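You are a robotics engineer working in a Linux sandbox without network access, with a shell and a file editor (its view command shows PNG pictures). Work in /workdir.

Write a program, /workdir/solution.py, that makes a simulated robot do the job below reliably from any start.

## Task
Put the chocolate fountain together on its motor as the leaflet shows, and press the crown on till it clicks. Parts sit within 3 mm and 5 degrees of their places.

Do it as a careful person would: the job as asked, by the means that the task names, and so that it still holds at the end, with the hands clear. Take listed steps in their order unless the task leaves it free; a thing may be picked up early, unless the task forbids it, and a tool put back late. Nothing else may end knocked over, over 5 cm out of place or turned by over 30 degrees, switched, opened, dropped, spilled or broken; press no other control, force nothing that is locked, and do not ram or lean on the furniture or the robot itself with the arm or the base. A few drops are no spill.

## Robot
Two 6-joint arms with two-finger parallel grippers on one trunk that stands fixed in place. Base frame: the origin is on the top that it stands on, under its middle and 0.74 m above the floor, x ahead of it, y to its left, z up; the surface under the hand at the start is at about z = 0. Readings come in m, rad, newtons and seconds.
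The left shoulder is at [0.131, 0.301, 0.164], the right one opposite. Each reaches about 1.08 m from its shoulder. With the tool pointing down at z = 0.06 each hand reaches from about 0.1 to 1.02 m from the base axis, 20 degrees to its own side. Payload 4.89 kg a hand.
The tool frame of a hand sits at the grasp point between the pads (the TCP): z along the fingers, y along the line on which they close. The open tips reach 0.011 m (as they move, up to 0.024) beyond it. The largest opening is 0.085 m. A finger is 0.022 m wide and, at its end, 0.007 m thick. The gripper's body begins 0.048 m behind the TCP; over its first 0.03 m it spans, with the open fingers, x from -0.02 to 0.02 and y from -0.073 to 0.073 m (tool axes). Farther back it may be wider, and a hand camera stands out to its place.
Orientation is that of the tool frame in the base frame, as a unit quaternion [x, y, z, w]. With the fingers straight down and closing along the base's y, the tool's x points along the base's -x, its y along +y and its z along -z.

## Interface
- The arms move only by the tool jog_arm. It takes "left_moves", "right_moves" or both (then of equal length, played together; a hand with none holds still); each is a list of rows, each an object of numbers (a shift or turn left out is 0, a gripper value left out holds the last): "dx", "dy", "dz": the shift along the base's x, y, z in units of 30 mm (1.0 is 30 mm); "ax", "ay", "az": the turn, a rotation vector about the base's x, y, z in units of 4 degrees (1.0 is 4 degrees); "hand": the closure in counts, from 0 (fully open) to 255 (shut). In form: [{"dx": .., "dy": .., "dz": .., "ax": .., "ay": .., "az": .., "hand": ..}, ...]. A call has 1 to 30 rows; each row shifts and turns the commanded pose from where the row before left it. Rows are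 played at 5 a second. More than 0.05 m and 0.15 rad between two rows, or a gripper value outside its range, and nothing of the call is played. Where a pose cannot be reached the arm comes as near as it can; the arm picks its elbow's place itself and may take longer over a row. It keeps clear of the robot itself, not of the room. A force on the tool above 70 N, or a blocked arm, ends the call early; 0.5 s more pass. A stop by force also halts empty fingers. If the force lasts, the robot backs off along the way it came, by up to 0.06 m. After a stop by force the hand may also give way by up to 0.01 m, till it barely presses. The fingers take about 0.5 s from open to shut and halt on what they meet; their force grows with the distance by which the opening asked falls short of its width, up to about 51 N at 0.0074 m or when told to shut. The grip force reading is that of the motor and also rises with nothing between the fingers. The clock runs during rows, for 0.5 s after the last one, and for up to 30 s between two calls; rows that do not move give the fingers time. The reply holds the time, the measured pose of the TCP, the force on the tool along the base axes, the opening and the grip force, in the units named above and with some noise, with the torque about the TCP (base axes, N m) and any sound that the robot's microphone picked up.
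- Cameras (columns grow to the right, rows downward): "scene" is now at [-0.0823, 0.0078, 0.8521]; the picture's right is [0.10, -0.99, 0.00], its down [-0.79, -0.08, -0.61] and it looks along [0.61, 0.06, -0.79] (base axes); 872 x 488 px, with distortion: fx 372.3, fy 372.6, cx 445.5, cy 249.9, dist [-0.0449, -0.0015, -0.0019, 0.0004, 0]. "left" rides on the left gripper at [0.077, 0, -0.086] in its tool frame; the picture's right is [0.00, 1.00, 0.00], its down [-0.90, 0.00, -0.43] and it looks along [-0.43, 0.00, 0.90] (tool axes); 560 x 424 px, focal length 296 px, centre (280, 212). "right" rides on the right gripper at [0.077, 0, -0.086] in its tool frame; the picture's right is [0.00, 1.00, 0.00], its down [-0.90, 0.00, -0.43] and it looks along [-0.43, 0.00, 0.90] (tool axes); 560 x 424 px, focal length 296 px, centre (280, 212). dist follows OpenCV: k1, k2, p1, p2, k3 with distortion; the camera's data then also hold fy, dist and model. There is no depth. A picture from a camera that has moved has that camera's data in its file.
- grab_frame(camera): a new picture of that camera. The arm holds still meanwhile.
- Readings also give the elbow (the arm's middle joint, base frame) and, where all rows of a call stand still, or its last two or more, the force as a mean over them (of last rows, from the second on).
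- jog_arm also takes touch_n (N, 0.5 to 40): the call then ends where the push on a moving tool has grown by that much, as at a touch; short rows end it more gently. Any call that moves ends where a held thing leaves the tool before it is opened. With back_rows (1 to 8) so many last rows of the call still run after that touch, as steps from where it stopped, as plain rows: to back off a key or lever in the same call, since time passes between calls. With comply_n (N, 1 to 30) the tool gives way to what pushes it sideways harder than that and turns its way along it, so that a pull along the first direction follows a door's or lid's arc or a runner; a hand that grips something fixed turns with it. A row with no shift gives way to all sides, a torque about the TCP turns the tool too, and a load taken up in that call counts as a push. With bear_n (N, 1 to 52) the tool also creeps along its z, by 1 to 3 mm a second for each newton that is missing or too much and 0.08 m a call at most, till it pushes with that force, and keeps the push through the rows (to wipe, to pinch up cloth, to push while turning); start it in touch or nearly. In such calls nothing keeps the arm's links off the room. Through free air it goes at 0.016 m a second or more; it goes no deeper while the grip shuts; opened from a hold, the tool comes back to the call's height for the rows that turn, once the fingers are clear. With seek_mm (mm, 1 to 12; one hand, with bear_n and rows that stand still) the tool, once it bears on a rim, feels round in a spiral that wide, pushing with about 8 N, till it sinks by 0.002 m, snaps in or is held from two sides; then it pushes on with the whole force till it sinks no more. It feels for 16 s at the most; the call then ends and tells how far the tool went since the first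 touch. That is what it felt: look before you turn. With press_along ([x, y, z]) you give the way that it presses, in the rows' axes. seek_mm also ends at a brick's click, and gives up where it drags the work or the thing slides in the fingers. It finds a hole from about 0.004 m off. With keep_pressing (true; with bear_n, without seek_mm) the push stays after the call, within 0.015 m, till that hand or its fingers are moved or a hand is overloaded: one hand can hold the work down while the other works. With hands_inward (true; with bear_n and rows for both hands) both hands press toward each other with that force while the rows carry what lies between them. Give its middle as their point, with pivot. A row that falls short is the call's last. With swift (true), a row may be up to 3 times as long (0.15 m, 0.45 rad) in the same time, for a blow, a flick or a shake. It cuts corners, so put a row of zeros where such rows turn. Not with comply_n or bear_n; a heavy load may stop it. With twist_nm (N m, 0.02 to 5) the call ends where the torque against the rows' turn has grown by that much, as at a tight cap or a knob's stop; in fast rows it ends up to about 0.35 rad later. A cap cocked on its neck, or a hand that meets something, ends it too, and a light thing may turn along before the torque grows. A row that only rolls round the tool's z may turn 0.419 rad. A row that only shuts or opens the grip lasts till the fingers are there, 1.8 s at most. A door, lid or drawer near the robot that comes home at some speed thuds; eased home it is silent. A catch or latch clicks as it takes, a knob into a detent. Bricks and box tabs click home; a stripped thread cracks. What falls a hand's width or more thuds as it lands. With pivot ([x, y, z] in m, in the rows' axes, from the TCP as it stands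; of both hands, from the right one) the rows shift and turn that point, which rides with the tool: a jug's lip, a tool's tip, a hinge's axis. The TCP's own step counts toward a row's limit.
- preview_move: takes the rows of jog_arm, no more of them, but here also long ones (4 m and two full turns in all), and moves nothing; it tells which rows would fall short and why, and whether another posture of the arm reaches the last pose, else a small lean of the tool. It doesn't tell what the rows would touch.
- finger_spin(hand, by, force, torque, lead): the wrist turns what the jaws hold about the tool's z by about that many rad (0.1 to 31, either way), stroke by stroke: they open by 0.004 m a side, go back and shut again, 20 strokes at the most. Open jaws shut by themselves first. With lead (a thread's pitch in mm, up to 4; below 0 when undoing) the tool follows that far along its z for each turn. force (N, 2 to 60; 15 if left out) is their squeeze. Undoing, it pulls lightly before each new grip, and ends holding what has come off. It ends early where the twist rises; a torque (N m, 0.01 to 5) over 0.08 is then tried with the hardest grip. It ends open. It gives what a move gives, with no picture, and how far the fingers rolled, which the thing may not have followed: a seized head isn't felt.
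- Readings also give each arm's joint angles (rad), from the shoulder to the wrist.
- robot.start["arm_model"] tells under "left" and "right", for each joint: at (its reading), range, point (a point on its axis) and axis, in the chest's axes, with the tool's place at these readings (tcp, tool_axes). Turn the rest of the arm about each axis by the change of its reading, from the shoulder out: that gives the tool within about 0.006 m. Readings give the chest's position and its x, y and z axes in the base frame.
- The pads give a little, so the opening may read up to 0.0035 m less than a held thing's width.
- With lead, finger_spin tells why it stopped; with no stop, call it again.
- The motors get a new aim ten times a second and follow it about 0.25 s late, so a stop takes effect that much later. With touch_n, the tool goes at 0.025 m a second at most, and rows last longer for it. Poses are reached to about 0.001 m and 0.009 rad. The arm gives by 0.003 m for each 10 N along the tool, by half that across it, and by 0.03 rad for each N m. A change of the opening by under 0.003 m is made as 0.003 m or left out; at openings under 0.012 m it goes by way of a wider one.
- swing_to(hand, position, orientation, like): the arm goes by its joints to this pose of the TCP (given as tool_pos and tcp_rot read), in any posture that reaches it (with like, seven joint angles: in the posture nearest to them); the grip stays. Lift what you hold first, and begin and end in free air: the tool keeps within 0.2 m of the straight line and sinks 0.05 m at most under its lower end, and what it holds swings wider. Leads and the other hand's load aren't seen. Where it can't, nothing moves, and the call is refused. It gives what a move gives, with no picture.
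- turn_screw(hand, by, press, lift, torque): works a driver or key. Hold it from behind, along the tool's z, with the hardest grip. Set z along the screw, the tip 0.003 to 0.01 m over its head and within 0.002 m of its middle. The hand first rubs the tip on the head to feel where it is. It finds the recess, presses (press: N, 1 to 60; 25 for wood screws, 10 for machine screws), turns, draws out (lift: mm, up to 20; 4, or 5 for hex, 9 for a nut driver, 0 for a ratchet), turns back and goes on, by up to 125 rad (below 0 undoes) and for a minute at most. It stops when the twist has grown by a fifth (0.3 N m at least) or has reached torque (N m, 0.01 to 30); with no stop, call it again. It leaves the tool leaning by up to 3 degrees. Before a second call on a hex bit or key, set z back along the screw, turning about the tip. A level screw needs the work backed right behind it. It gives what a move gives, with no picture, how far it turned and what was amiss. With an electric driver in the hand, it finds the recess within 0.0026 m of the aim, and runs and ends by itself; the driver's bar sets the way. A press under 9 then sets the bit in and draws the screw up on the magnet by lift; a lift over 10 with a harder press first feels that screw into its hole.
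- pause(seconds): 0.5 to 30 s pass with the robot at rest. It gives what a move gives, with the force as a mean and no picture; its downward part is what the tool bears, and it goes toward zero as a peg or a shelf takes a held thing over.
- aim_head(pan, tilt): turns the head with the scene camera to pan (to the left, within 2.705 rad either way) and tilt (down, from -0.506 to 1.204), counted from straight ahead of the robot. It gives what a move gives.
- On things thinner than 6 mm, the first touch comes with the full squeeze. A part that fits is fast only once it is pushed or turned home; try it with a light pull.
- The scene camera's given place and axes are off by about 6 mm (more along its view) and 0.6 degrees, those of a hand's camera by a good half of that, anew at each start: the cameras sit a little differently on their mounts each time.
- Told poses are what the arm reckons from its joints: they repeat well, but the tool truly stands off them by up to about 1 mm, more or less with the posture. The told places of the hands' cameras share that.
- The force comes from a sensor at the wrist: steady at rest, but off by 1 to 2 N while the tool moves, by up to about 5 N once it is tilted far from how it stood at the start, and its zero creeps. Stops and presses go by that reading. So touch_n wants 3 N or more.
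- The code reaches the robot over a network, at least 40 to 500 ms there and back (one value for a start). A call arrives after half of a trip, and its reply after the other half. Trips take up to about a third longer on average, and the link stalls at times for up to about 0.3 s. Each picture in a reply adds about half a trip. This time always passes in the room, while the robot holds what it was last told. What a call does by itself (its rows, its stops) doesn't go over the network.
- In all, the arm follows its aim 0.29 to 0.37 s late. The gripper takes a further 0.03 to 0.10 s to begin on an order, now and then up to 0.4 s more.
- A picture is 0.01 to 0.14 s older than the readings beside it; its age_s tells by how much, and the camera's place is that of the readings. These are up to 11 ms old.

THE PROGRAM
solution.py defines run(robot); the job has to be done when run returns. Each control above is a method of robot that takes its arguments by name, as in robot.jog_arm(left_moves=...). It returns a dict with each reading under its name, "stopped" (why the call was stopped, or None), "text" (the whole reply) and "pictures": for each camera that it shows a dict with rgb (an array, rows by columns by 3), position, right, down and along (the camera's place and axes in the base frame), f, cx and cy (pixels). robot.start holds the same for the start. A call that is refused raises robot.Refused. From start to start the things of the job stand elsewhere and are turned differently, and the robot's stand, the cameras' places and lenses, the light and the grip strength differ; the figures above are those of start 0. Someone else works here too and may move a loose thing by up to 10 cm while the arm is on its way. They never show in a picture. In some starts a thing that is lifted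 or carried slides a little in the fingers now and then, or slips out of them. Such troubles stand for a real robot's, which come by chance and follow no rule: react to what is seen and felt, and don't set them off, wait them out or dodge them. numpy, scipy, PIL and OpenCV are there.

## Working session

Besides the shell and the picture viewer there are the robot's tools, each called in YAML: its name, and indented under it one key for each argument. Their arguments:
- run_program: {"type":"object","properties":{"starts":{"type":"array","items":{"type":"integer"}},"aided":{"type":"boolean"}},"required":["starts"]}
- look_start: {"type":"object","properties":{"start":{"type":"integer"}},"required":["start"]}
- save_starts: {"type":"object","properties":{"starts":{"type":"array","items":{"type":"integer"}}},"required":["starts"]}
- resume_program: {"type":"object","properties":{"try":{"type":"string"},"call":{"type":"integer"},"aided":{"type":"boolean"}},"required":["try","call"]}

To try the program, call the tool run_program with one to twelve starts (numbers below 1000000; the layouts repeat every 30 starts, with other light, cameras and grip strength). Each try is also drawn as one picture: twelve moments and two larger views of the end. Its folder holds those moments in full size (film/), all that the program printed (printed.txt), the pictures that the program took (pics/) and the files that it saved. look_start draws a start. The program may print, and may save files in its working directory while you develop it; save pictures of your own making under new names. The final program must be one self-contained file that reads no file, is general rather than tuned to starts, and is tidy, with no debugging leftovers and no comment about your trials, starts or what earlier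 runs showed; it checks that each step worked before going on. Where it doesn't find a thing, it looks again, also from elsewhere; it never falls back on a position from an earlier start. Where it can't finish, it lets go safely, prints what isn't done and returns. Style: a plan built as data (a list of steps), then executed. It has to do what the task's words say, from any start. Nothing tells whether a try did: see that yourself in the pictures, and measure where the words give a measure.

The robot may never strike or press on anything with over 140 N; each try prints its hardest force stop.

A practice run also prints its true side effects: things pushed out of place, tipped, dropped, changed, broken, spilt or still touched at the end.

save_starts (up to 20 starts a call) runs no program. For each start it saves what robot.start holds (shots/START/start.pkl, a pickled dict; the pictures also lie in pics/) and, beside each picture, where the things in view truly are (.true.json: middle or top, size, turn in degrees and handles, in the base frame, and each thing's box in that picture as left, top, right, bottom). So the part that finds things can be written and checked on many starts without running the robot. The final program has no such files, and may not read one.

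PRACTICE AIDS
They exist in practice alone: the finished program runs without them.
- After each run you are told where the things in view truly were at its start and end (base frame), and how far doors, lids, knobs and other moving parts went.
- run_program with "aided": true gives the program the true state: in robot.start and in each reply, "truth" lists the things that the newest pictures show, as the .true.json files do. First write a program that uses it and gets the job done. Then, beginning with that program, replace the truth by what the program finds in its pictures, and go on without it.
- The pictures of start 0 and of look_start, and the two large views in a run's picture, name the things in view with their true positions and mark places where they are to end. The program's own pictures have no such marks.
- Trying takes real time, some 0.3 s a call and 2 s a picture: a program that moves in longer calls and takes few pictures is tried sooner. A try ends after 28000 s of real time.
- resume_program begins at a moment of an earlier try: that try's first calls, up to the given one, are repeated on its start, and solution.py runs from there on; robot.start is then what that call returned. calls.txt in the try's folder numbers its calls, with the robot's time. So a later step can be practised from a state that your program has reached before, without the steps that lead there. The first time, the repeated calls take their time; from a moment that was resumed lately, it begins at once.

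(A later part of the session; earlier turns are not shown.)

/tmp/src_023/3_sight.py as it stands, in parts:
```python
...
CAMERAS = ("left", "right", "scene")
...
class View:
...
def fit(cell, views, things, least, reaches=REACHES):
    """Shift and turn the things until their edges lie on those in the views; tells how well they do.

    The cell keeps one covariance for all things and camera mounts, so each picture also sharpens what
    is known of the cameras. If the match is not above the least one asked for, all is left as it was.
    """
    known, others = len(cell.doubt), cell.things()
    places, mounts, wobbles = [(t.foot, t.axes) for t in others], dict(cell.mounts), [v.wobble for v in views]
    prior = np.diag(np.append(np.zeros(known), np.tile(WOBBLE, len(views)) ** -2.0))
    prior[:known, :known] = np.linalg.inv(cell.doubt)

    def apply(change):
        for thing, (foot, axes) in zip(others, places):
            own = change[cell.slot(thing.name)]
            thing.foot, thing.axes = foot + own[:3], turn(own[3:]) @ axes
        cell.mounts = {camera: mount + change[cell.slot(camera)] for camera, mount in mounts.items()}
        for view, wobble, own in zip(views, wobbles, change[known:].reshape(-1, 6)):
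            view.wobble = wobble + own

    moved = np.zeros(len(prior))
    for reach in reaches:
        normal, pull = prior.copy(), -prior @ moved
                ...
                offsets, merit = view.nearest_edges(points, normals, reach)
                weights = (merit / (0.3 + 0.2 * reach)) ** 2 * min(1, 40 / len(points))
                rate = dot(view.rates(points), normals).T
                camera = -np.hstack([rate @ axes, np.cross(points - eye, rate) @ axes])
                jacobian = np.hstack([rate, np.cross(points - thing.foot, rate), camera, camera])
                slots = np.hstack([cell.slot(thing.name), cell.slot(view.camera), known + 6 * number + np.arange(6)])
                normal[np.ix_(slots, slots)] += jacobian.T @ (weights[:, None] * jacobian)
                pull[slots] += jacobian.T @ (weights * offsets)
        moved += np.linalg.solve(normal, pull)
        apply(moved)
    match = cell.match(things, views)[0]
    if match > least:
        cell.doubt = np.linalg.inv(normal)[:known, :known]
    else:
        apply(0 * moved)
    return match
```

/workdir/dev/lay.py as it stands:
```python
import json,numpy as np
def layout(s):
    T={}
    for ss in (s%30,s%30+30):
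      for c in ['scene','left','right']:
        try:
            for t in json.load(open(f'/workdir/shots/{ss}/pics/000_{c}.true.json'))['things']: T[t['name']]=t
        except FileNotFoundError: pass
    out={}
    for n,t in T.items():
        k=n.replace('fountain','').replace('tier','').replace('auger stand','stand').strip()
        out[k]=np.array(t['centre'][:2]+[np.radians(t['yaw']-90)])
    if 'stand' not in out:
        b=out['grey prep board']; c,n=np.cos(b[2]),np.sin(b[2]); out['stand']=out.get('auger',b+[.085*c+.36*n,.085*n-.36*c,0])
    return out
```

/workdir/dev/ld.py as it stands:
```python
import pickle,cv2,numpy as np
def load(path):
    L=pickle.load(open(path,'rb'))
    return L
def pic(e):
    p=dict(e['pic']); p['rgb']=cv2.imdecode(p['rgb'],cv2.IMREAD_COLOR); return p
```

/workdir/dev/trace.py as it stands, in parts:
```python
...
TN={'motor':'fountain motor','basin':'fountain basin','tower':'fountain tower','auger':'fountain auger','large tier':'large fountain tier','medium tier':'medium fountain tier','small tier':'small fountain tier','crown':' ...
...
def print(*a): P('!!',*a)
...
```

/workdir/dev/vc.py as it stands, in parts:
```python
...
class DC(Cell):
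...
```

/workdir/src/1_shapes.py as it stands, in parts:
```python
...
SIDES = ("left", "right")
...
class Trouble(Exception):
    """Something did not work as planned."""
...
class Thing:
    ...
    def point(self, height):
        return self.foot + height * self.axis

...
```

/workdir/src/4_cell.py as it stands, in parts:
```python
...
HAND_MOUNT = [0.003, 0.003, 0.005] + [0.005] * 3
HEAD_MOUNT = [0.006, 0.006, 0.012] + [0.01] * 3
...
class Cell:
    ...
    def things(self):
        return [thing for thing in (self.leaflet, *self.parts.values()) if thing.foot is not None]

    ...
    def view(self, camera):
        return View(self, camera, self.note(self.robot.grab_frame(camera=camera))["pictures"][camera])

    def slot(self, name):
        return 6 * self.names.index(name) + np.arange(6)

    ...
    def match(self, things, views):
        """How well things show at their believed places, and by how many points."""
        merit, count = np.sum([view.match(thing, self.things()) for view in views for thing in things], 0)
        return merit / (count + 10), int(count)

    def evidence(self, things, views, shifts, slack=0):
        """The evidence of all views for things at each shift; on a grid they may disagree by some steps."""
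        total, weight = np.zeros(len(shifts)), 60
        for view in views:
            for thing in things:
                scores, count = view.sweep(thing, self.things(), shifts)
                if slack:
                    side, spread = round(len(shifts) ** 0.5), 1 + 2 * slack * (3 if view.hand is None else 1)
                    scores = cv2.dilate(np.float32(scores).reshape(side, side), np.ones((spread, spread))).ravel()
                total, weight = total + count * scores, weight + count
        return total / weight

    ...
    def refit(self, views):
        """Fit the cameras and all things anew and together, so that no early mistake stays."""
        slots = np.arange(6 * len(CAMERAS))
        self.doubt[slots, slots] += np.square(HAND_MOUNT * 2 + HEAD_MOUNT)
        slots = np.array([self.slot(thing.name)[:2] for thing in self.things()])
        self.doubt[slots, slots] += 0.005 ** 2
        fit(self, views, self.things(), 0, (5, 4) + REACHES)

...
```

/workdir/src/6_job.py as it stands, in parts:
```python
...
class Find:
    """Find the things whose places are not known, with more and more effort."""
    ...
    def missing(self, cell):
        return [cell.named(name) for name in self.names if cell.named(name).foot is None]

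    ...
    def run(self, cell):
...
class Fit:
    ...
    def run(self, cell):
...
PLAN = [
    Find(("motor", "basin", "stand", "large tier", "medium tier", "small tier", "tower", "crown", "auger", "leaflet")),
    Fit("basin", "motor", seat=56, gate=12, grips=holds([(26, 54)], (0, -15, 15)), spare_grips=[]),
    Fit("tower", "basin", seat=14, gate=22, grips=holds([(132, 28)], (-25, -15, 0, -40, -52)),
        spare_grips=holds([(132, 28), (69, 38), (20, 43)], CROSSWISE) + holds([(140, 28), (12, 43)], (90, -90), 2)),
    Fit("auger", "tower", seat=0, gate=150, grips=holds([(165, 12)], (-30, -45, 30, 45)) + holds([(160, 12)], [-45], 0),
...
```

```bash
cd /workdir; cat dev/trace.py dev/inject.py dev/show.py dev/sum.py dev/inj.py; cat runs/027_start206/printed.txt | head -60; ls runs/027_start206
```

```text
# ======== development trace (never part of the final program) ========
import pickle, time, builtins, traceback
np.set_printoptions(precision=1, suppress=True, linewidth=200)
TN={'motor':'fountain motor','basin':'fountain basin','tower':'fountain tower','auger':'fountain auger','large tier':'large fountain tier','medium tier':'medium fountain tier','small tier':'small fountain tier','crown':'fountain crown','stand':'auger stand','leaflet':'fountain leaflet'}
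DEV=dict(T={},log=[],cell=None,tag='',fits=[])
def P(*a): builtins.print(f"{DEV['cell'].state['time_s']:5.0f}",*a,file=open('trace.txt','a'))
_note,_view,_fit,_run=Cell.note,Cell.view,fit,run
def note(self,rep):
    DEV['cell']=self; r=_note(self,rep)
    if rep.get('heard'): P('  heard',rep['heard'])
    if rep.get('stopped') and 'as was asked' not in rep['stopped']: P('  STOP',rep['stopped'][:100])
    for t in rep.get('truth') or []:
        o=DEV['T'].get(t['name']); DEV['T'][t['name']]=t
        if o and np.linalg.norm(np.array(o['centre'])-t['centre'])>.006 and not any(a.load and TN[a.load.name]==t['name'] for a in self.arms) and DEV.get('last')!=t['name']: P('  MOVED',t['name'],o['centre'],t['centre'],t['tilt'])
    for a in self.arms:
        if a.load: DEV['last']=TN[a.load.name]
    return r
def view(self,camera):
    rep=self.note(self.robot.grab_frame(camera=camera)); p=dict(rep['pictures'][camera]); v=View(self,camera,p); p['rgb']=cv2.imencode('.png',p['rgb'])[1]; v.number=len(DEV['log'])
    DEV['log'].append(dict(tag=DEV['tag'],cam=camera,pic=p,state={k:x for k,x in self.state.items() if k not in('pictures','text','truth')},T=dict(DEV['T']),
        places={t.name:(t.foot,t.axes) for t in self.things()},mounts=dict(self.mounts),doubt=self.doubt.copy(),stack=[t.name for t in self.stack],load=[a.load and (a.load.name,a.hold.foot,a.hold.axes,a.hold.width) for a in self.arms]))
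    return v
def err(t):
    T=DEV['T'].get(TN[t.name])
    if T is None: return '?'
    return f"{(t.point(t.height/2)-T['centre'])*1e3} tilt {np.degrees(np.arccos(np.clip(t.axis[2],-1,1))):.1f}/{T['tilt']}"
def fit(cell,views,things,least,reaches=REACHES):
    before=things[-1].foot; m=_fit(cell,views,things,least,reaches)
    if least<1:
        t=things[min(2,len(things)-1)]
        P(f"  fit v{views[0].number} {t.name}{'+' if len(things)>1 else ''} {m:.2f}/{cell.match(things,views)[1]} err {err(t)}",' '.join(f'{x:.2f}' for x in sorted(DEV['fits'])[::-1][:4])); DEV['fits']=[]
    else: DEV['fits'].append(m)
    return m
def traced(cls):
    f=cls.run
    def g(self,cell):
        DEV['cell']=cell; DEV['tag']=str(self); P('==',self,f'cpu {time.process_time():.0f}'); return f(self,cell)
    cls.run=g
for c_ in (Find,Fit,Press,Leave): traced(c_)
_grasp,_set_down=grasp,set_down
def grasp(arm,hold,part,pose):
    P('  grasp',arm.side,part.name,pose[3:]/DEG,'axis',part.axis*100); return _grasp(arm,hold,part,pose)
def set_down(arm,place):
    P('  set_down',arm.side,place.foot*1e3,'axis',place.axis*100); return _set_down(arm,place)
_slide=Arm.slide
def slide(self,goal,step=0.015,**o):
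    r=_slide(self,goal,step,**o)
    if r:
        st=[s for s in PLAN if isinstance(s,Fit) and self.load and s.name==self.load.name]
        P('  touch',(self.load.foot-st[0].place(self.cell).foot)*1e3 if st else (self.position-goal[:3])*1e3,self.reading('force'))
    return r
Arm.slide=slide
Cell.note,Cell.view=note,view
def print(*a): P('!!',*a)
def run(robot):
    try: _run(robot)
    except Exception: P('!! CRASH',traceback.format_exc())
    finally:
        pickle.dump(DEV['log'],open('log.pkl','wb')); P('END',f'cpu {time.process_time():.0f}',len(DEV['log']),'pictures')


# ======== development: let go of parts in mid-carry, to practise the recoveries ========
TODO={'basin','tower','auger','large tier','medium tier','small tier','crown'}
_put,_jog=Fit.put,Arm.jog
RNG=[None]
def put(self,arm):
    if RNG[0] is None: RNG[0]=np.random.default_rng(int(abs(arm.cell.robot.start['left_tool_pos'][0])*1e6+arm.cell.robot.start['pictures']['scene']['f']*1e3))
    DEV['arm']=self.name in TODO; TODO.discard(self.name)
    try: return _put(self,arm)
    finally: DEV['arm']=False
def jog(self,rows,**o):
    if DEV.get('arm') and self.load and not o and len(rows)>4 and not DEV.get('off'):
        z=np.cumsum([r['dz'] for r in rows]); first=int(np.argmax(z>.3))
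        DEV['arm']=False; k=int(RNG[0].integers(max(first-2,0),max(first+1,len(rows)-2))); rows=[dict(r) for r in rows[:k+2]]
        at=self.load.foot+.03*np.sum([[r['dx'],r['dy'],r['dz']] for r in rows[:k+1]],0)
        rows[k]['hand']=float(np.clip((OPEN-self.width-.012)/0.0003353,0,255)); P('  INJECT',self.load.name,k,at*1e3,'from stack %.0f'%(np.linalg.norm((at-self.cell.stack[0].foot)[:2])*1e3))
        name=self.load.name; self.cell.note(self.cell.robot.jog_arm(**{f'{self.side}_moves':rows+[{}]*2}))
        return _jog(self,[{'hand':255},{}])
    return _jog(self,rows,**o)
Fit.put,Arm.jog=put,jog
"""show.py run n1 n2 ... : pictures of a traced run with the believed outlines"""
from vc import *
def restore(e):
    c=DC(); c.state=e['state']; c.mounts=dict(e['mounts']); c.doubt=e['doubt'].copy()
    for n,(f,a) in e['places'].items(): c.all[n].foot,c.all[n].axes=f,a
    c.stack=[c.all[n] for n in e['stack']]
    for a,l in zip(c.arms,e['load']):
        if l: a.load,a.hold=c.all[l[0]],Hold(*l[1:])
    return c
if __name__=='__main__':
    L=load(glob.glob(f'/workdir/runs/{sys.argv[1]}/log.pkl')[0]); ims=[]; K=float(sys.argv[2])
    for n in sys.argv[3:]:
        e=L[int(n.rstrip('r'))]; c=restore(e); im=pic(e)['rgb']
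        if not n.endswith('r'): im=draw(c.view(e),im,c.things(),2)
        ims.append(cv2.resize(im,(int(im.shape[1]*424*K/im.shape[0]),int(424*K)),interpolation=cv2.INTER_AREA))
    rows=[[]]
    for im in ims:
        if sum(i.shape[1] for i in rows[-1])+im.shape[1]>1700: rows.append([])
        rows[-1].append(im)
    rows=[np.hstack(r) for r in rows]; W=max(r.shape[1] for r in rows)
    cv2.imwrite('/tmp/a.png',np.vstack([np.pad(r,((0,0),(0,W-r.shape[1]),(0,0))) for r in rows])[...,::-1])
import sys,glob,re
for d in sorted(glob.glob(f'/workdir/runs/{sys.argv[1]}_*')):
    try: L=open(d+'/trace.txt').read().splitlines()
    except FileNotFoundError: print(d,'no trace'); continue
    fits=[(float(re.search(r' (\d\.\d\d)/',l)[1]),l) for l in L if '  fit v' in l]
    lo=sorted(fits)[:2]
    print(d.split('/')[-1],L[-1].strip(),'touches',sum('touch' in l for l in L),'low:',[' '.join(l.split('err')[0].split()[2:]) for m,l in lo])
    for l in L:
        if ('!!' in l and 'is together' not in l) or 'MOVED' in l or ('heard' in l and 'snap' not in l) or ('STOP' in l and 'held thing' not in l) or not re.match(r' *\d+ ',l): print('     ',l[:150])
from show import *
import re
for d in sorted(glob.glob(f'/workdir/runs/{sys.argv[1]}_*')):
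    T=open(d+'/trace.txt').read().splitlines(); L=load(d+'/log.pkl'); print(d[-12:],T[-1])
    marks=[i for i,l in enumerate(T) if 'INJECT' in l]
    for i,j in zip(marks,marks[1:]+[len(T)]):
        l=T[i]; name=re.search(r'INJECT ([a-z ]+?) \d',l)[1]; t=float(l.split()[0]); after=[e for e in L if e['state']['time_s']>t+.5]
        a=after[min(3,len(after)-1)]['T'][TN[name]]; m=np.array(after[0]['T']['fountain motor']['centre']); c=np.array(a['centre'])
        seg=T[i:j]; g=sum(' grasp ' in x and name in x for x in seg)
        odd=[x.split(': ')[-1].split('!! ')[-1][:48] for x in seg if '!!' in x and 'slipped' not in x and 'together' not in x and 'Not done' not in x]
        print(f'  {t:.0f}',l.split('INJECT ')[1],'->',a['centre'],'r %.0f'%(np.hypot(*(c-m)[:2])*1e3),'tilt',a['tilt'],'grasps',g,{o:odd.count(o) for o in odd} or '')
calls.txt
film
film.png
log.pkl
pics
printed.txt
solution.py
trace.txt
```

```bash
cd /workdir; head -90 runs/027_start206/trace.txt | cut -c1-170; cat dev/vc.py
```

```text
    0 == find all things cpu 0
   26   fit v0 motor 0.71/1557 err [-0.9  0.  -0. ] tilt 0.0/0 0.71 0.70 0.33 0.26
   26   fit v0 basin 0.76/1788 err [0.3 0.6 0.1] tilt 0.0/0 0.76 0.76 0.25 0.21
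   26   fit v0 basin+ 0.73/3356 err [0.3 0.6 0.1] tilt 0.0/0 
   26   fit v0 stand 0.70/458 err [0.2 1.  0. ] tilt 0.0/0 0.70 0.70 0.36 0.35
   26   fit v0 stand+ 0.73/3814 err [0.2 1.  0.1] tilt 0.0/0 
   26   fit v0 large tier 0.43/86 err [-3.1  0.5  0. ] tilt 0.0/0 0.43 0.29 0.23 0.20
   26   fit v0 large tier+ 0.72/3900 err [-2.6  0.3  0. ] tilt 0.0/0 
   26   fit v0 medium tier 0.60/340 err [-0.5  2.5 -0. ] tilt 0.0/0 0.60 0.27 0.27 0.26
   26   fit v0 large tier+ 0.71/4240 err [-1.1  2.9  0. ] tilt 0.0/0 
   26   fit v0 small tier 0.51/119 err [-0.8  1.8  0. ] tilt 0.0/0 0.51 0.51 0.51 0.35
   26   fit v0 large tier+ 0.71/4368 err [0.4 4.  0. ] tilt 0.0/0 
   26   fit v0 tower 0.62/697 err [ 1.1  1.9 -0. ] tilt 0.0/0 0.62 0.24 0.23 0.23
   26   fit v0 tower+ 0.70/5062 err [ 1.6  2.1 -0. ] tilt 0.0/0 
   26   fit v0 crown 0.54/108 err [ 1.1  5.2 -0. ] tilt 0.0/0 0.54 0.54 0.54 0.29
   26   fit v0 tower+ 0.70/5178 err [ 2.1  2.2 -0.1] tilt 0.1/0 
   26   fit v0 auger 0.48/580 err [-1.2 -0.6  0.1] tilt 0.0/0 0.48
   26   fit v0 tower+ 0.68/5689 err [ 2.3  2.3 -0. ] tilt 0.1/0 
   26   fit v0 leaflet 0.82/386 err [-2.9  5.6  1.1] tilt 0.1/0 0.82 0.74 0.39 0.37
   26   fit v0 basin+ 0.68/6107 err [0.3 1.8 0.2] tilt 0.1/0 
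   26 == put the basin on the motor cpu 42
   66   fit v7 motor 0.46/766 err [ 2.6  4.3 -0.2] tilt 0.2/0 
   66   grasp left basin [-40.    0.1  -0. ] axis [ -0.1  -0.  100. ]
   68   fit v8 basin 0.34/823 err [1.  3.  0.3] tilt 0.1/0 
   71   fit v9 basin 0.31/994 err [1.  3.  0.3] tilt 0.1/0 
   71 !! Trouble in the step 'put the basin on the motor': the basin is not where it was
   78 == find all things cpu 42
  101   fit v10 basin 0.71/2027 err [ 0.2  0.8 -0. ] tilt 0.0/0 0.72 0.71 0.71 0.71
  132   fit v14 basin 0.75/2107 err [0.1 0.7 0. ] tilt 0.0/0 
  132 == put the basin on the motor cpu 47
  138   fit v18 motor 0.47/769 err [ 2.5  3.9 -0.3] tilt 0.2/0 
  138   grasp left basin [-40.   0.  -0.] axis [ -0.  -0. 100.]
  140   fit v19 basin 0.35/873 err [1.3 6.6 0.8] tilt 0.0/0 
  143   fit v20 basin 0.29/995 err [1.8 6.3 1.1] tilt 0.0/0 
  146   fit v21 basin 0.31/929 err [2.2 5.9 1.3] tilt 0.0/0 
  150   INJECT basin 2 [ 473.1 -101.1   81.2] from stack 151
  156 !! Trouble in the step 'put the basin on the motor': the basin slipped out of the fingers
  164 == find all things cpu 50
  187   fit v22 basin 0.76/1870 err [-0.1  0.7  0.1] tilt 0.0/0 0.76 0.76 0.28 0.28
  213   fit v26 basin 0.74/2285 err [0.  0.8 0. ] tilt 0.0/0 
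  213 == put the basin on the motor cpu 54
  220   fit v30 motor 0.50/768 err [ 2.7  4.3 -0.7] tilt 0.2/0 
  220   grasp left basin [-40.   0.  -0.] axis [ -0.  -0. 100.]
  223   fit v31 basin 0.36/874 err [1.2 6.8 0.8] tilt 0.0/0 
  226   fit v32 basin 0.30/993 err [1.7 6.7 1.2] tilt 0.0/0 
  229   fit v33 basin 0.34/923 err [2.1 6.3 1.4] tilt 0.0/0 
  240   fit v35 leaflet 0.82/306 err [-2.2  5.8  2. ] tilt 0.1/0 
  240   fit v34 basin 0.27/887 err [ 2.6 -0.4 -0.9] tilt 2.9/0 0.27 0.21
  242 !! The basin does not go down to its seat as it is held; it is set aside and taken anew.
  242 !! Trouble in the step 'put the basin on the motor': there is no place to set the basin down
  246 == put the basin on the motor cpu 59
  251   fit v37 leaflet 0.82/306 err [-2.1  5.6  2. ] tilt 0.1/0 
  251   fit v36 basin 0.21/907 err [-1.9  1.2  1.1] tilt 0.3/0 0.22 0.21
  253 !! The basin does not go down to its seat as it is held; it is set aside and taken anew.
  253 !! Trouble in the step 'put the basin on the motor': there is no place to set the basin down
  258 == put the basin on the motor cpu 62
  262   fit v39 leaflet 0.82/306 err [-2.1  5.4  1.9] tilt 0.1/0 
  262   fit v38 basin 0.21/913 err [-1.8  0.7  1.7] tilt 0.9/0 0.22 0.21
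  262   fit v38 motor 0.52/106 err [ 3.   3.9 -0.9] tilt 0.2/0 
  267   fit v40 basin 0.29/892 err [ 0.6 -0.1  0.6] tilt 1.7/1 0.29 0.23
  274   touch [-0.  -0.3 13.1] [ 0.   0.4 -1.4]
  275   fit v41 basin 0.30/885 err [ 1.1 -0.3  0.3] tilt 0.4/2 0.30 0.28
  279   touch [-0.3  0.5 13.3] [-0.1  0.3 -1.5]
  280   fit v42 basin 0.29/886 err [ 0.9 -0.2  0.2] tilt 0.4/3 0.29 0.28
  284   touch [-0.3  0.4 13.4] [-0.1  0.3 -1.4]
  285   fit v43 basin 0.30/888 err [ 0.6 -0.2  0.3] tilt 0.3/3 0.30 0.22
  293   touch [ 1.7 -0.4 13.5] [-0.2  0.4 -1.1]
  294   fit v44 basin 0.30/890 err [ 0.7 -0.1  0.2] tilt 0.2/3 0.30 0.28
  301   touch [ 0.   0.6 13.8] [ 0.4  0.3 -1.7]
  302   fit v45 basin 0.30/887 err [0.9 0.2 0.7] tilt 0.3/2 0.30 0.28
  306   touch [-0.7 -0.7 12.2] [ 0.4 -0.1 -1.1]
  307   fit v46 basin 0.30/887 err [ 1.  -0.2  0.6] tilt 0.1/2 0.30 0.30
  316   touch [ 0.1 -1.5 12.2] [ 0.   0.  -0.9]
  317   fit v47 basin 0.31/887 err [ 0.9 -0.1  0.8] tilt 0.2/2 0.31 0.31
  325   touch [ 1.9  1.3 13.7] [ 0.7  0.4 -1.2]
  326   fit v48 basin 0.30/887 err [ 0.6 -0.1  0.6] tilt 0.2/3 0.30 0.30
  332   touch [-1.1  1.7 14. ] [ 0.3  0.6 -0.6]
  333   fit v49 basin 0.31/865 err [0.6 0.1 0.9] tilt 0.3/2 0.31 0.27
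  345   touch [-1.6 -2.1  5.1] [ 0.5  0.1 -1. ]
  346   fit v50 basin 0.28/892 err [0.5 0.  0.5] tilt 0.4/2 0.28 0.21
  350   touch [ 1.3 -1.8 12.9] [ 0.4  0.3 -0.9]
  353 !! The basin does not go down to its seat as it is held; it is set aside and taken anew.
  353 !! Trouble in the step 'put the basin on the motor': there is no place to set the basin down
  357 == put the basin on the motor cpu 71
  361   fit v53 leaflet 0.82/306 err [-2.3  5.3  1.9] tilt 0.2/0 
  361   fit v52 basin 0.31/885 err [1.1 0.2 1.1] tilt 0.5/2 0.31 0.31
  361   fit v52 motor 0.51/105 err [ 3.2  3.4 -0.9] tilt 0.2/0 
  369   fit v54 basin 0.30/885 err [0.8 0.4 1.2] tilt 0.2/3 0.30 0.30
  376   touch [-0.5 -0.3 12.8] [ 0.2 -0.1 -1.2]
  377   fit v55 basin 0.29/885 err [ 1.  -0.2  0.9] tilt 0.1/3 0.29 0.25
import sys,glob,time,os; sys.path[:0]=['/workdir','/workdir/dev']
from ld import *
exec(''.join(open(f'/workdir/src/{f}').read() for f in sorted(os.listdir('/workdir/src')) if f.endswith('.py')))
np.set_printoptions(precision=2,suppress=True,linewidth=170)
TN={'motor':'fountain motor','basin':'fountain basin','tower':'fountain tower','auger':'fountain auger','large tier':'large fountain tier','medium tier':'medium fountain tier','small tier':'small fountain tier','crown':'fountain crown','stand':'auger stand','leaflet':'fountain leaflet'}
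RUNS=sorted(glob.glob('/workdir/runs/01[12]_*/log.pkl'))
class Rb: pass
class DC(Cell):
    def __init__(s,start=None):
        r=Rb(); r.start=start; Cell.__init__(s,r); s.all=dict(s.parts,leaflet=s.leaflet)
    def view(s,e): s.state=e['state']; return View(s,e['cam'],pic(e))
    def truth(s,e,names=None):
        for n,t in s.all.items():
            if TN[n] in e['T'] and (names is None or n in names):
                T=e['T'][TN[n]]; t.foot=np.array(T['centre'])-UP*t.height/2; t.axes=turn(UP*(T['yaw']-90)*DEG)
                if n=='leaflet': t.foot[2]=0
def draw(v,rgb,things,K=2,others=None):
    im=cv2.resize(rgb,None,fx=K,fy=K,interpolation=cv2.INTER_CUBIC)
    for t in things:
        P,N=v.outline(t,things if others is None else others)
        if not len(P): continue
        o,m=v.nearest_edges(P,N,0.8)
        for q,mm in zip(v.project(P),m): cv2.circle(im,tuple(np.int32((q+.5)*K*4)),3,(0,255,0) if mm>.3 else (255,0,0),-1,cv2.LINE_AA,2)
    return im
```

```bash
cd /workdir/dev; python show.py 027_start206 1.0 7 8 9 19 20 21; python - <<'E'
from show import *
L=load('/workdir/runs/027_start206/log.pkl')
for i in (0,7,8,9,10,14,18,19,20,21):
    e=L[i]; print(i,e['cam'],e['mounts']['left']*1e3, np.sqrt(np.diag(e['doubt'])[:6])*1e3, e['mounts']['right']*1e3)
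print([e['cam'] for e in L[:35]])
E
```

```text
0 left [0. 0. 0. 0. 0. 0.] [3. 3. 5. 5. 5. 5.] [0. 0. 0. 0. 0. 0.]
7 left [  8.11   8.88 -16.64  16.34  -3.51  12.21] [1.53 1.75 1.   2.95 2.62 1.45] [ 1.12  0.08 -2.02  2.19 -9.66 18.64]
8 left [  8.07   9.22 -16.84  16.97  -3.77  12.03] [1.32 1.16 0.59 2.17 2.39 1.39] [ 1.11  0.08 -2.02  2.18 -9.6  18.51]
9 left [  7.53   8.87 -16.36  16.4   -2.78  12.08] [1.16 0.98 0.46 1.96 2.2  1.37] [ 1.13  0.09 -2.01  2.19 -9.7  18.71]
10 right [  7.53   8.87 -16.36  16.4   -2.78  12.08] [1.16 0.98 0.46 1.96 2.2  1.37] [ 1.13  0.09 -2.01  2.19 -9.7  18.71]
14 right [  7.49   8.92 -16.36  16.47  -2.71  12.04] [1.16 0.98 0.46 1.96 2.19 1.37] [ 1.04  0.05 -2.02  2.12 -9.81 18.5 ]
18 left [  7.45   8.97 -16.36  16.55  -2.63  11.97] [1.16 0.98 0.46 1.96 2.19 1.36] [ 0.96 -0.06 -1.99  2.18 -9.73 18.31]
19 left [  7.7    9.04 -16.38  16.75  -3.17  11.91] [1.14 0.95 0.44 1.91 2.14 1.36] [ 0.96 -0.06 -1.99  2.17 -9.72 18.3 ]
20 left [  7.86   8.73 -16.08  16.36  -3.36  11.99] [1.09 0.91 0.4  1.86 2.07 1.36] [ 0.98 -0.05 -2.02  2.17 -9.82 18.52]
21 left [  7.88   8.61 -16.02  16.15  -3.37  12.02] [1.07 0.9  0.4  1.81 2.03 1.35] [ 0.98 -0.05 -2.02  2.16 -9.85 18.59]
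['left', 'right', 'scene', 'left', 'left', 'right', 'right', 'left', 'left', 'left', 'right', 'right', 'right', 'scene', 'right', 'right', 'right', 'scene', 'left', 'left', 'left', 'left', 'right', 'right', 'right', 'scene', 'right', 'right', 'right', 'scene', 'left', 'left', 'left', 'left', 'left']
```

View /tmp/a.png

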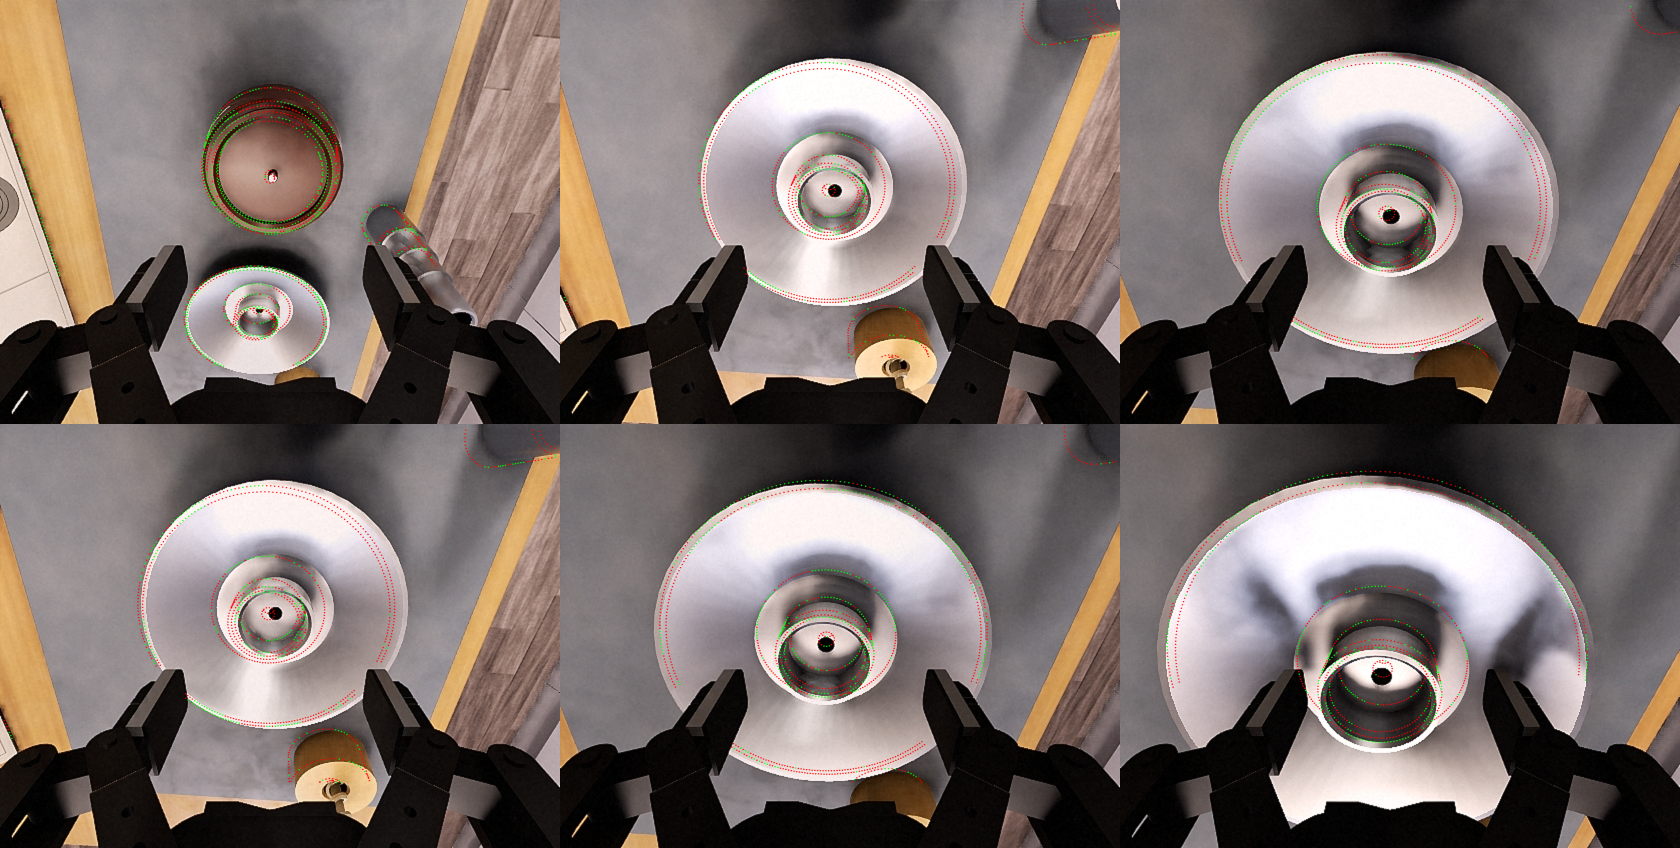

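```bash
cd /workdir/dev; cat > t32.py <<'E'
from show import *
A=[];B=[]
for d in sorted(glob.glob('/workdir/runs/0[12]*/log.pkl')):
    if int(d.split('/')[-2][:3])<14: continue
    L=load(d)
    if len(L)<30 or 'mounts' not in L[-1]: continue
    i=next(i for i,e in enumerate(L) if 'basin' in e['tag'])
    used={c:sum(e['cam']==c for e in L[i:]) for c in ('left','right')}
    for c in ('left','right'):
        a,b=L[i]['mounts'][c]*1e3,L[-1]['mounts'][c]*1e3
        if used[c]>12:
            A.append(a);B.append(b)
            if np.abs(a-b)[:3].max()>3 or np.abs(a).max()>15: print(d.split('/')[-2],c,used[c],np.round(a,1),np.round(b,1))
A,B=np.array(A),np.array(B); print(len(A),'rms first',np.sqrt((A**2).mean(0)),'last',np.sqrt((B**2).mean(0)),'mean',B.mean(0),'diff',np.sqrt(((A-B)**2).mean(0)))
E
python t32.py; nproc; free -g | head -2
```

```text
021_start104 left 78 [-2.   6.   1.2 19.1  6.4  9.4] [-0.1  2.3  1.6  7.2  0.9  6.6]
2
               total        used        free      shared  buff/cache   available
Mem:               3           0           0           0           2           3Traceback (most recent call last):
  File "/workdir/dev/t32.py", line 7, in <module>
    i=next(i for i,e in enumerate(L) if 'basin' in e['tag'])
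StopIteration
```

```bash
cd /workdir/dev; sed -i "s/i=next(i for i,e in enumerate(L) if 'basin' in e\['tag'\])/i=next((i for i,e in enumerate(L) if 'basin' in e['tag']),0)/" t32.py; python t32.py; ls /workdir/runs | tr '\n' ' '; grep -l "Find" t*.py | tr '\n' ' '; df -h /workdir | tail -1
```

```text
021_start104 left 78 [-2.   6.   1.2 19.1  6.4  9.4] [-0.1  2.3  1.6  7.2  0.9  6.6]
026_start1024 left 32 [0. 0. 0. 0. 0. 0.] [-4.1 -5.3  2.7 -0.1  1.4  5.4]
026_start1024 right 36 [0. 0. 0. 0. 0. 0.] [-3.6  4.2 -6.6 10.8  2.9  3.9]
027_start206 left 91 [  8.1   8.9 -16.6  16.3  -3.5  12.2] [  5.7   8.4 -15.4  15.1  -0.6  11.5]
119 rms first [2.43 2.56 4.31 4.38 4.11 4.2 ] last [2.35 2.4  4.26 3.51 3.64 4.06] mean [ 0.09  0.8   0.42  0.97 -0.27  0.29] diff [0.84 0.97 0.79 2.3  1.44 1.3 ]
002_start1 004_start0 005_start0 006_start0 007_start0 008_start0 009_start0 010_start0 011_start1 011_start2 011_start3 011_start4 011_start5 011_start6 012_start20 012_start24 012_start26 012_start27 012_start7 012_start9 013_start0 014_start41 014_start42 014_start43 014_start44 014_start45 014_start46 014_start50 014_start54 014_start56 014_start57 015_start44 015_start46 015_start50 015_start54 016_start68 016_start70 016_start71 016_start72 016_start73 016_start75 016_start77 016_start78 016_start79 016_start81 016_start82 016_start83 017_start68 017_start79 017_start81 017_start88 017_start89 017_start91 017_start92 017_start93 017_start94 017_start95 018_start101 018_start102 018_start103 018_start104 018_start68 018_start88 019_start88 020_start88 021_start102 021_start104 021_start105 021_start106 021_start68 021_start88 022_start109 022_start110 022_start114 022_start116 022_start117 022_start118 022_start119 022_start120 022_start121 022_start122 022_start123 022_start124 023_start1020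 023_start1021 023_start1022 023_start1023 023_start1024 023_start1025 023_start1026 023_start1027 023_start1028 023_start1029 023_start1030 023_start1031 024_start1031 025_start1024 026_start1024 027_start200 027_start201 027_start202 027_start203 027_start204 027_start205 027_start206 027_start207 t12.py t14.py trace.py /dev/vda        252G  8.6G   73G  11% /
```

```bash
cd /workdir/dev; cat t14.py; cat ld.py; cat ksim.py | head -150
```

```text
"""find the parts on the start pictures and cache the cell"""
from vc import *
os.makedirs('/tmp/cells',exist_ok=True)
def truth_of(s):
    T={}
    for f in glob.glob(f'/workdir/shots/{s}/pics/*.true.json'):
        import json
        j=json.load(open(f)); j=j if isinstance(j,list) else j.get('things',j)
        for t in j: T[t['name']]=t
    return T
if __name__=='__main__':
  for s in map(int,sys.argv[1:]):
    st=pickle.load(open(f'/workdir/shots/{s}/start.pkl','rb')); c=DC(st); V=[View(c,k,st['pictures'][k]) for k in CAMERAS]
    F=Find(tuple(n for n in PLAN[0].names if n!='leaflet')); F.look_round=lambda cell:V
    def stop(cell,effort): raise Trouble('effort')
    F.look_far=stop; t=time.time()
    try: F.run(c)
    except Trouble: pass
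    T=truth_of(s)
    print(s,round(time.time()-t),[p.name for p in F.missing(c)],[(p.name,(p.point(p.height/2)-T[TN[p.name]]['centre'])*1e3) for p in c.things() if TN[p.name] in T and np.abs(p.point(p.height/2)-T[TN[p.name]]['centre']).max()>.008],flush=True)
    pickle.dump(dict(state={k:x for k,x in st.items() if k!='pictures'},places={t.name:(t.foot,t.axes) for t in c.things()},mounts=c.mounts,doubt=c.doubt,stack=['motor'],load=[None,None]),open(f'/tmp/cells/{s}.pkl','wb'))
import pickle,cv2,numpy as np
def load(path):
    L=pickle.load(open(path,'rb'))
    return L
def pic(e):
    p=dict(e['pic']); p['rgb']=cv2.imdecode(p['rgb'],cv2.IMREAD_COLOR); return p
"""kinematic stand-in for the robot: tests the planning only.  ksim.py pdrop first last"""
from vc import *
import vc,traceback,builtins
from lay import layout
G=vc.__dict__
KEY={'large tier':'large','medium tier':'medium','small tier':'small','auger':'stand'}
LEAF={26:(0.272,-0.338,47),27:(0.178,-0.064,-4)}
class Robot:
    class Refused(Exception): pass
    def __init__(s,seed,pdrop):
        s.rng=np.random.default_rng(seed); s.pdrop=pdrop; n=seed%30; s.log=[]
        st=pickle.load(open(f'/workdir/shots/{n}/start.pkl','rb')); s.start={k:v for k,v in st.items() if k!='pictures'}; s.s=dict(s.start); s.t=0
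        l=layout(n); s.true={}; s.cell=None; s.want=None; s.drop_in=None; s.minroom=(9,''); s.expo=[]
        for name in OUTLINES:
            p=(Auger if name=='auger' else Part)(name); p.foot=np.append(l[KEY.get(name,name)][:2],BOARD+(.004 if name=='auger' else 0)); s.true[name]=p
        lf=Leaflet('leaflet'); v=l['leaflet'] if 'leaflet' in l else np.array(LEAF[n])*[1,1,DEG]; lf.foot=np.append(v[:2],0); lf.axes=turn(UP*v[2]); s.true['leaflet']=lf
        s.board=l['grey prep board']
    def on_board(s,p,margin=.02):
        q=(p[:2]-s.board[:2])@turn(UP*s.board[2])[:2,:2]; return abs(q[0])<.18-margin and abs(q[1])<.48-margin
    def free(s,p,gap=.004): return all(o.gap(p.skin(p.foot,p.axes)).min()>gap for o in s.true.values() if o is not p and not (o.name=='auger' and p.name=='stand'))
    def scatter(s,name,at,reach,poses):
        p=s.true[name]; old=p.foot,p.axes
        for k in range(400):
            axes,h=poses[s.rng.integers(len(poses))]; r=reach*(1+k/100)*np.sqrt(s.rng.random())
            m=at*[1,1,0]+around(r,0,s.rng.random()*7); p.axes=axes; p.foot=m+h*UP-p.height/2*axes[:,2]*[1,1,0]
            if s.on_board(m) and s.free(p): s.log.append(f'{name} to {m[:2]} axis {axes[:,2]}'); return
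        p.foot,p.axes=old
    def reply(s,stopped=None,heard=None): s.s['time_s']=s.t; return dict(s.s,stopped=stopped,heard=heard)
    def aim_head(s,**k): return s.reply()
    def jog_arm(s,left_moves=None,right_moves=None,touch_n=None):
        side='left' if left_moves else 'right'; rows=left_moves or right_moves; arm=s.cell.arms[SIDES.index(side)]; s.t+=.8
        assert 0<len(rows)<=30
        pos=np.array(s.s[side+'_tool_pos']); R=Rotation.from_quat(s.s[side+'_tcp_rot']).as_matrix(); stopped=heard=None; path=[]
        for r in rows:
            d=np.array([r.get(k,0) for k in('dx','dy','dz')])*.03; a=np.array([r.get(k,0) for k in('ax','ay','az')])*4*DEG
            assert np.linalg.norm(d)<=.05 and np.linalg.norm(a)<=.15,(d,a)
            pos=pos+d; R=turn(a)@R; s.t+=.2; path.append(make_pose(pos,R))
            if 'hand' in r:
                s.s[side+'_gripper_width']=s.want if r['hand']==255 else OPEN-r['hand']*.0003353
                if r['hand']==255: s.drop_in=s.rng.integers(3,22) if s.rng.random()<s.pdrop else None
            if r.get('dz')==-.04: heard='snap'
            if arm.load and s.s[side+'_gripper_width']>0:
                p=s.true[arm.load.name]; p.foot,p.axes=pos+R@arm.hold.foot,R@arm.hold.axes
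                if not touch_n and s.on_board(p.point(p.height/2),-1): s.expo.append((p.name,p.span()[0],s.on_board(p.point(p.height/2),.05)))
                if s.drop_in is not None and not touch_n:
                    s.drop_in-=1
                    if s.drop_in==0:
                        s.drop_in=None; s.s[side+'_gripper_width']=-.01; stopped='the held thing left the tool'
                        up=[(np.eye(3),BOARD)]; lie=[(a,h) for a,h,_ in lying(p,BOARD)]; u=s.rng.random()
                        poses=lie if p.name=='auger' or (lie and u<.5) else [(DOWN,BOARD+p.height)] if p.name not in('basin','tower') and u<.8 else up
                        s.scatter(p.name,p.point(p.height/2),.06,poses)
                        if os.environ.get('PROP') and s.rng.random()<.7:
                            rests=propped(p,s.cell.stack); low=[r for r in rests if p.at(*r).span()[0]<.014]
                            for k in range(50):
                                pool=low if s.rng.random()<.6 else rests; f,a=pool[s.rng.integers(len(pool))]; sp=turn(UP*s.rng.uniform(.6,2*np.pi-.6)); q=p.at(s.cell.stack[0].foot*[1,1,0]+sp@f,sp@a)
                                if s.on_board(q.foot) and all(o.gap(q.skin(q.foot,q.axes)).min()>.004 for o in s.true.values() if o is not p and o.name not in [t.name for t in s.cell.stack]):
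                                    p.foot,p.axes=q.foot,q.axes; s.log.append(f'PROP {p.name} mid {(f+a[:,2]*p.height/2)*1e3} axis {a[:,2]} low {q.span()[0]:.3f}'); break
                        break
        s.s[side+'_tool_pos']=pos; s.s[side+'_tcp_rot']=Rotation.from_matrix(R).as_quat()
        j=arm_model(side,pos,R)[0]; s.s[side+'_joint angles']=j
        if touch_n and s.tag.startswith('press'): stopped='as was asked'
        return s.reply(stopped,heard)
_init=Cell.__init__
def init(self,robot): _init(self,robot); robot.cell=self
Cell.__init__=init
Cell.view=lambda self,cam: object()
def confirm(self,things,views,**k):
    for t in things:
        if t is not self.leaflet and np.linalg.norm(t.foot-self.robot.true[t.name].foot)>.02:
            for t in things: self.lose(t)
            raise Trouble(f'the {things[0].name} is not where it was')
Cell.survey=lambda *a: None; Cell.confirm=confirm; Cell.confirm_load=lambda *a: True
def seek(self,cell,thing,views,effort):
    t=cell.robot.true[thing.name]; thing.foot,thing.axes=t.foot,t.axes; cell.unstack(thing)
    if thing.first_foot is None: thing.first_foot=t.foot
    return True
Find.seek=seek; Find.seek_together=lambda *a: None
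_grasp=grasp
def grasp_(arm,hold,part,pose):
    r=arm.cell.robot; r.want=hold.width-.001; r.log.append(f'grasp {arm.side} {part.name} {pose[3:]/DEG}')
    if r.rng.random()<r.pdrop*.3 and part.name!='auger' and part.axis[2]>.99: r.scatter(part.name,part.foot,.1,[(np.eye(3),BOARD)])
    return _grasp(arm,hold,part,pose)
G['grasp']=grasp_
_sd=set_down
def sd(arm,place):
    r=arm.cell.robot; name=arm.load.name; r.log.append(f'set_down {place.foot} {place.axis}'); _sd(arm,place); r.true[name].foot,r.true[name].axes=(place.foot*[1,1,0]+BOARD*UP,np.eye(3)) if .3<place.axis[2]<.9 else (place.foot,place.axes)
G['set_down']=sd
def lower(self,arm,pose):
    arm.slide(arm.hold.nearest(self.place(arm.cell).foot,UP,pose),touch_n=4); return True
Fit.lower=lower
for cls in (Find,Fit,Press,Leave):
    def wrap(f):
        def g(self,cell): cell.robot.tag=str(self); cell.robot.log.append('== '+str(self)); return f(self,cell)
        return g
    cls.run=wrap(cls.run)
def go(seed,pdrop):
    r=Robot(seed,pdrop); G['print']=lambda *a: r.log.append('!! '+' '.join(map(str,a)))
    try: run(r)
    except Exception: r.log.append('!! CRASH '+traceback.format_exc())
    return r
if __name__=='__main__':
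    pd=float(sys.argv[1]); seeds=range(int(sys.argv[2]),int(sys.argv[-1])+1); bad=0; ex=[]
    for seed in seeds:
        t=time.process_time(); r=go(seed,pd); ok=any('is together' in l for l in r.log); bad+=not ok; ex+=r.expo
        odd=[l for l in r.log if l.startswith('!!') and not any(k in l for k in('is together','slipped','not where','Not done'))]
        if len(seeds)==1: builtins.print('\n'.join(r.log))
        elif odd or not ok: builtins.print(seed,'ok' if ok else 'FAIL',f'{r.t:.0f}s cpu {time.process_time()-t:.0f}',len(odd),sorted(set(l.split(': ')[-1][-160:] for l in odd)),'' if ok else [l for l in r.log if l.startswith('PROP') or ' to [' in l][-1:],flush=True)
    builtins.print('failed',bad,'of',len(seeds),{n:'%.3f %.3f'%(np.mean([h for m,h,b in ex if m==n]),np.mean([h*(not b) for m,h,b in ex if m==n])) for n in dict.fromkeys(m for m,h,b in ex)})
```

```bash
cd /workdir; mkdir -p dev/old/src_027; cp src/*.py dev/old/src_027/; python - <<'E'
import re
p='src/3_sight.py'; s=open(p).read()
s=s.replace("""    places, mounts, wobbles = [(t.foot, t.axes) for t in others], dict(cell.mounts), [v.wobble for v in views]
""","""    places, mounts = [(thing.foot, thing.axes) for thing in others], dict(cell.mounts)
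""")
s=s.replace("""        for view, wobble, own in zip(views, wobbles, change[known:].reshape(-1, 6)):
            view.wobble = wobble + own

    moved = np.zeros(len(prior))
""","""        for view, wobble in zip(views, change[known:].reshape(-1, 6)):
            view.wobble = wobble

    moved = start = np.concatenate([np.zeros(known)] + [view.wobble for view in views])
""")
s=s.replace("        moved += np.linalg.solve(normal, pull)\n","        moved = moved + np.linalg.solve(normal, pull)\n")
s=s.replace("        apply(0 * moved)\n","        apply(start)\n")
open(p,'w').write(s)
p='src/4_cell.py'; s=open(p).read()
s=s.replace("""        slots = np.arange(6 * len(CAMERAS))
        self.doubt[slots, slots] += np.square(HAND_MOUNT * 2 + HEAD_MOUNT)
""","""        for view in views:
            view.wobble = view.wobble + self.mounts[view.camera]
        self.mounts, slots = {camera: np.zeros(6) for camera in CAMERAS}, np.arange(6 * len(CAMERAS))
        self.doubt[slots] = self.doubt[:, slots] = 0
        self.doubt[slots, slots] = np.square(HAND_MOUNT * 2 + HEAD_MOUNT)
""")
open(p,'w').write(s)
E
cd dev; cat > t33.py <<'E'
"""rerun the first search on logged pictures; compare mounts with the final ones"""
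from show import *
for r in sys.argv[1:]:
    L=load(f'/workdir/runs/{r}/log.pkl'); i=next(i for i,e in enumerate(L) if 'basin' in e['tag'])
    c=DC(L[0]['state']); V=[c.view(e) for e in L[:min(i,7)]]
    F=Find(PLAN[0].names); F.look_round=lambda cell:V
    def stop(cell,effort): raise Trouble('effort')
    F.look_far=stop; t=time.time()
    try: F.run(c)
    except Trouble: pass
    T=L[i-1]['T']; er=np.array([(p.point(p.height/2)-T[TN[p.name]]['centre'])*1e3 for p in c.things() if p is not c.leaflet])
    eo=np.array([(f+a[:,2]*c.all[n].height/2-T[TN[n]]['centre'])*1e3 for n,(f,a) in L[i]['places'].items() if n!='leaflet'])
    print(r,i,round(time.time()-t),[p.name for p in F.missing(c)],'err max %.1f (was %.1f)'%(np.abs(er).max(),np.abs(eo).max()),'match %.2f'%c.match(c.things(),V)[0])
    for k in SIDES: print('    ',k,np.round(c.mounts[k]*1e3,1),'was',np.round(L[i]['mounts'][k]*1e3,1),'end',np.round(L[-1]['mounts'][k]*1e3,1),'sd',np.round(np.sqrt(np.diag(c.doubt)[c.slot(k)])*1e3,1),flush=True)
    pickle.dump(dict(state=L[i]['state'],places={t.name:(t.foot,t.axes) for t in c.things()},mounts=c.mounts,doubt=c.doubt,stack=['motor'],load=[None,None]),open(f'/tmp/cell_{r}.pkl','wb'))
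E
(python t33.py 027_start206 027_start200 027_start201 > /tmp/o1 &) ; python t33.py 021_start104 027_start202 027_start203; sleep 5; cat /tmp/o1
```

```text
027_start206 7 52 [] err max 1.4 (was 6.7) match 0.69
     left [ 3.1  6.3 -9.2  2.2 -4.9  0.8] was [  8.1   8.9 -16.6  16.3  -3.5  12.2] end [  5.7   8.4 -15.4  15.1  -0.6  11.5] sd [1.3 1.4 0.9 2.4 2.3 1.4]
     right [-0.9 -0.3 -1.6  1.4 -2.   7.8] was [ 1.1  0.1 -2.   2.2 -9.7 18.6] end [ 0.9 -0.  -2.   2.1 -9.6 18.1] sd [0.3 0.3 0.3 0.8 0.9 1.4]Traceback (most recent call last):
  File "/workdir/dev/t33.py", line 11, in <module>
    T=L[i-1]['T']; er=np.array([(p.point(p.height/2)-T[TN[p.name]]['centre'])*1e3 for p in c.things() if p is not c.leaflet])
                                                     ~^^^^^^^^^^^^
KeyError: 'auger stand'
```

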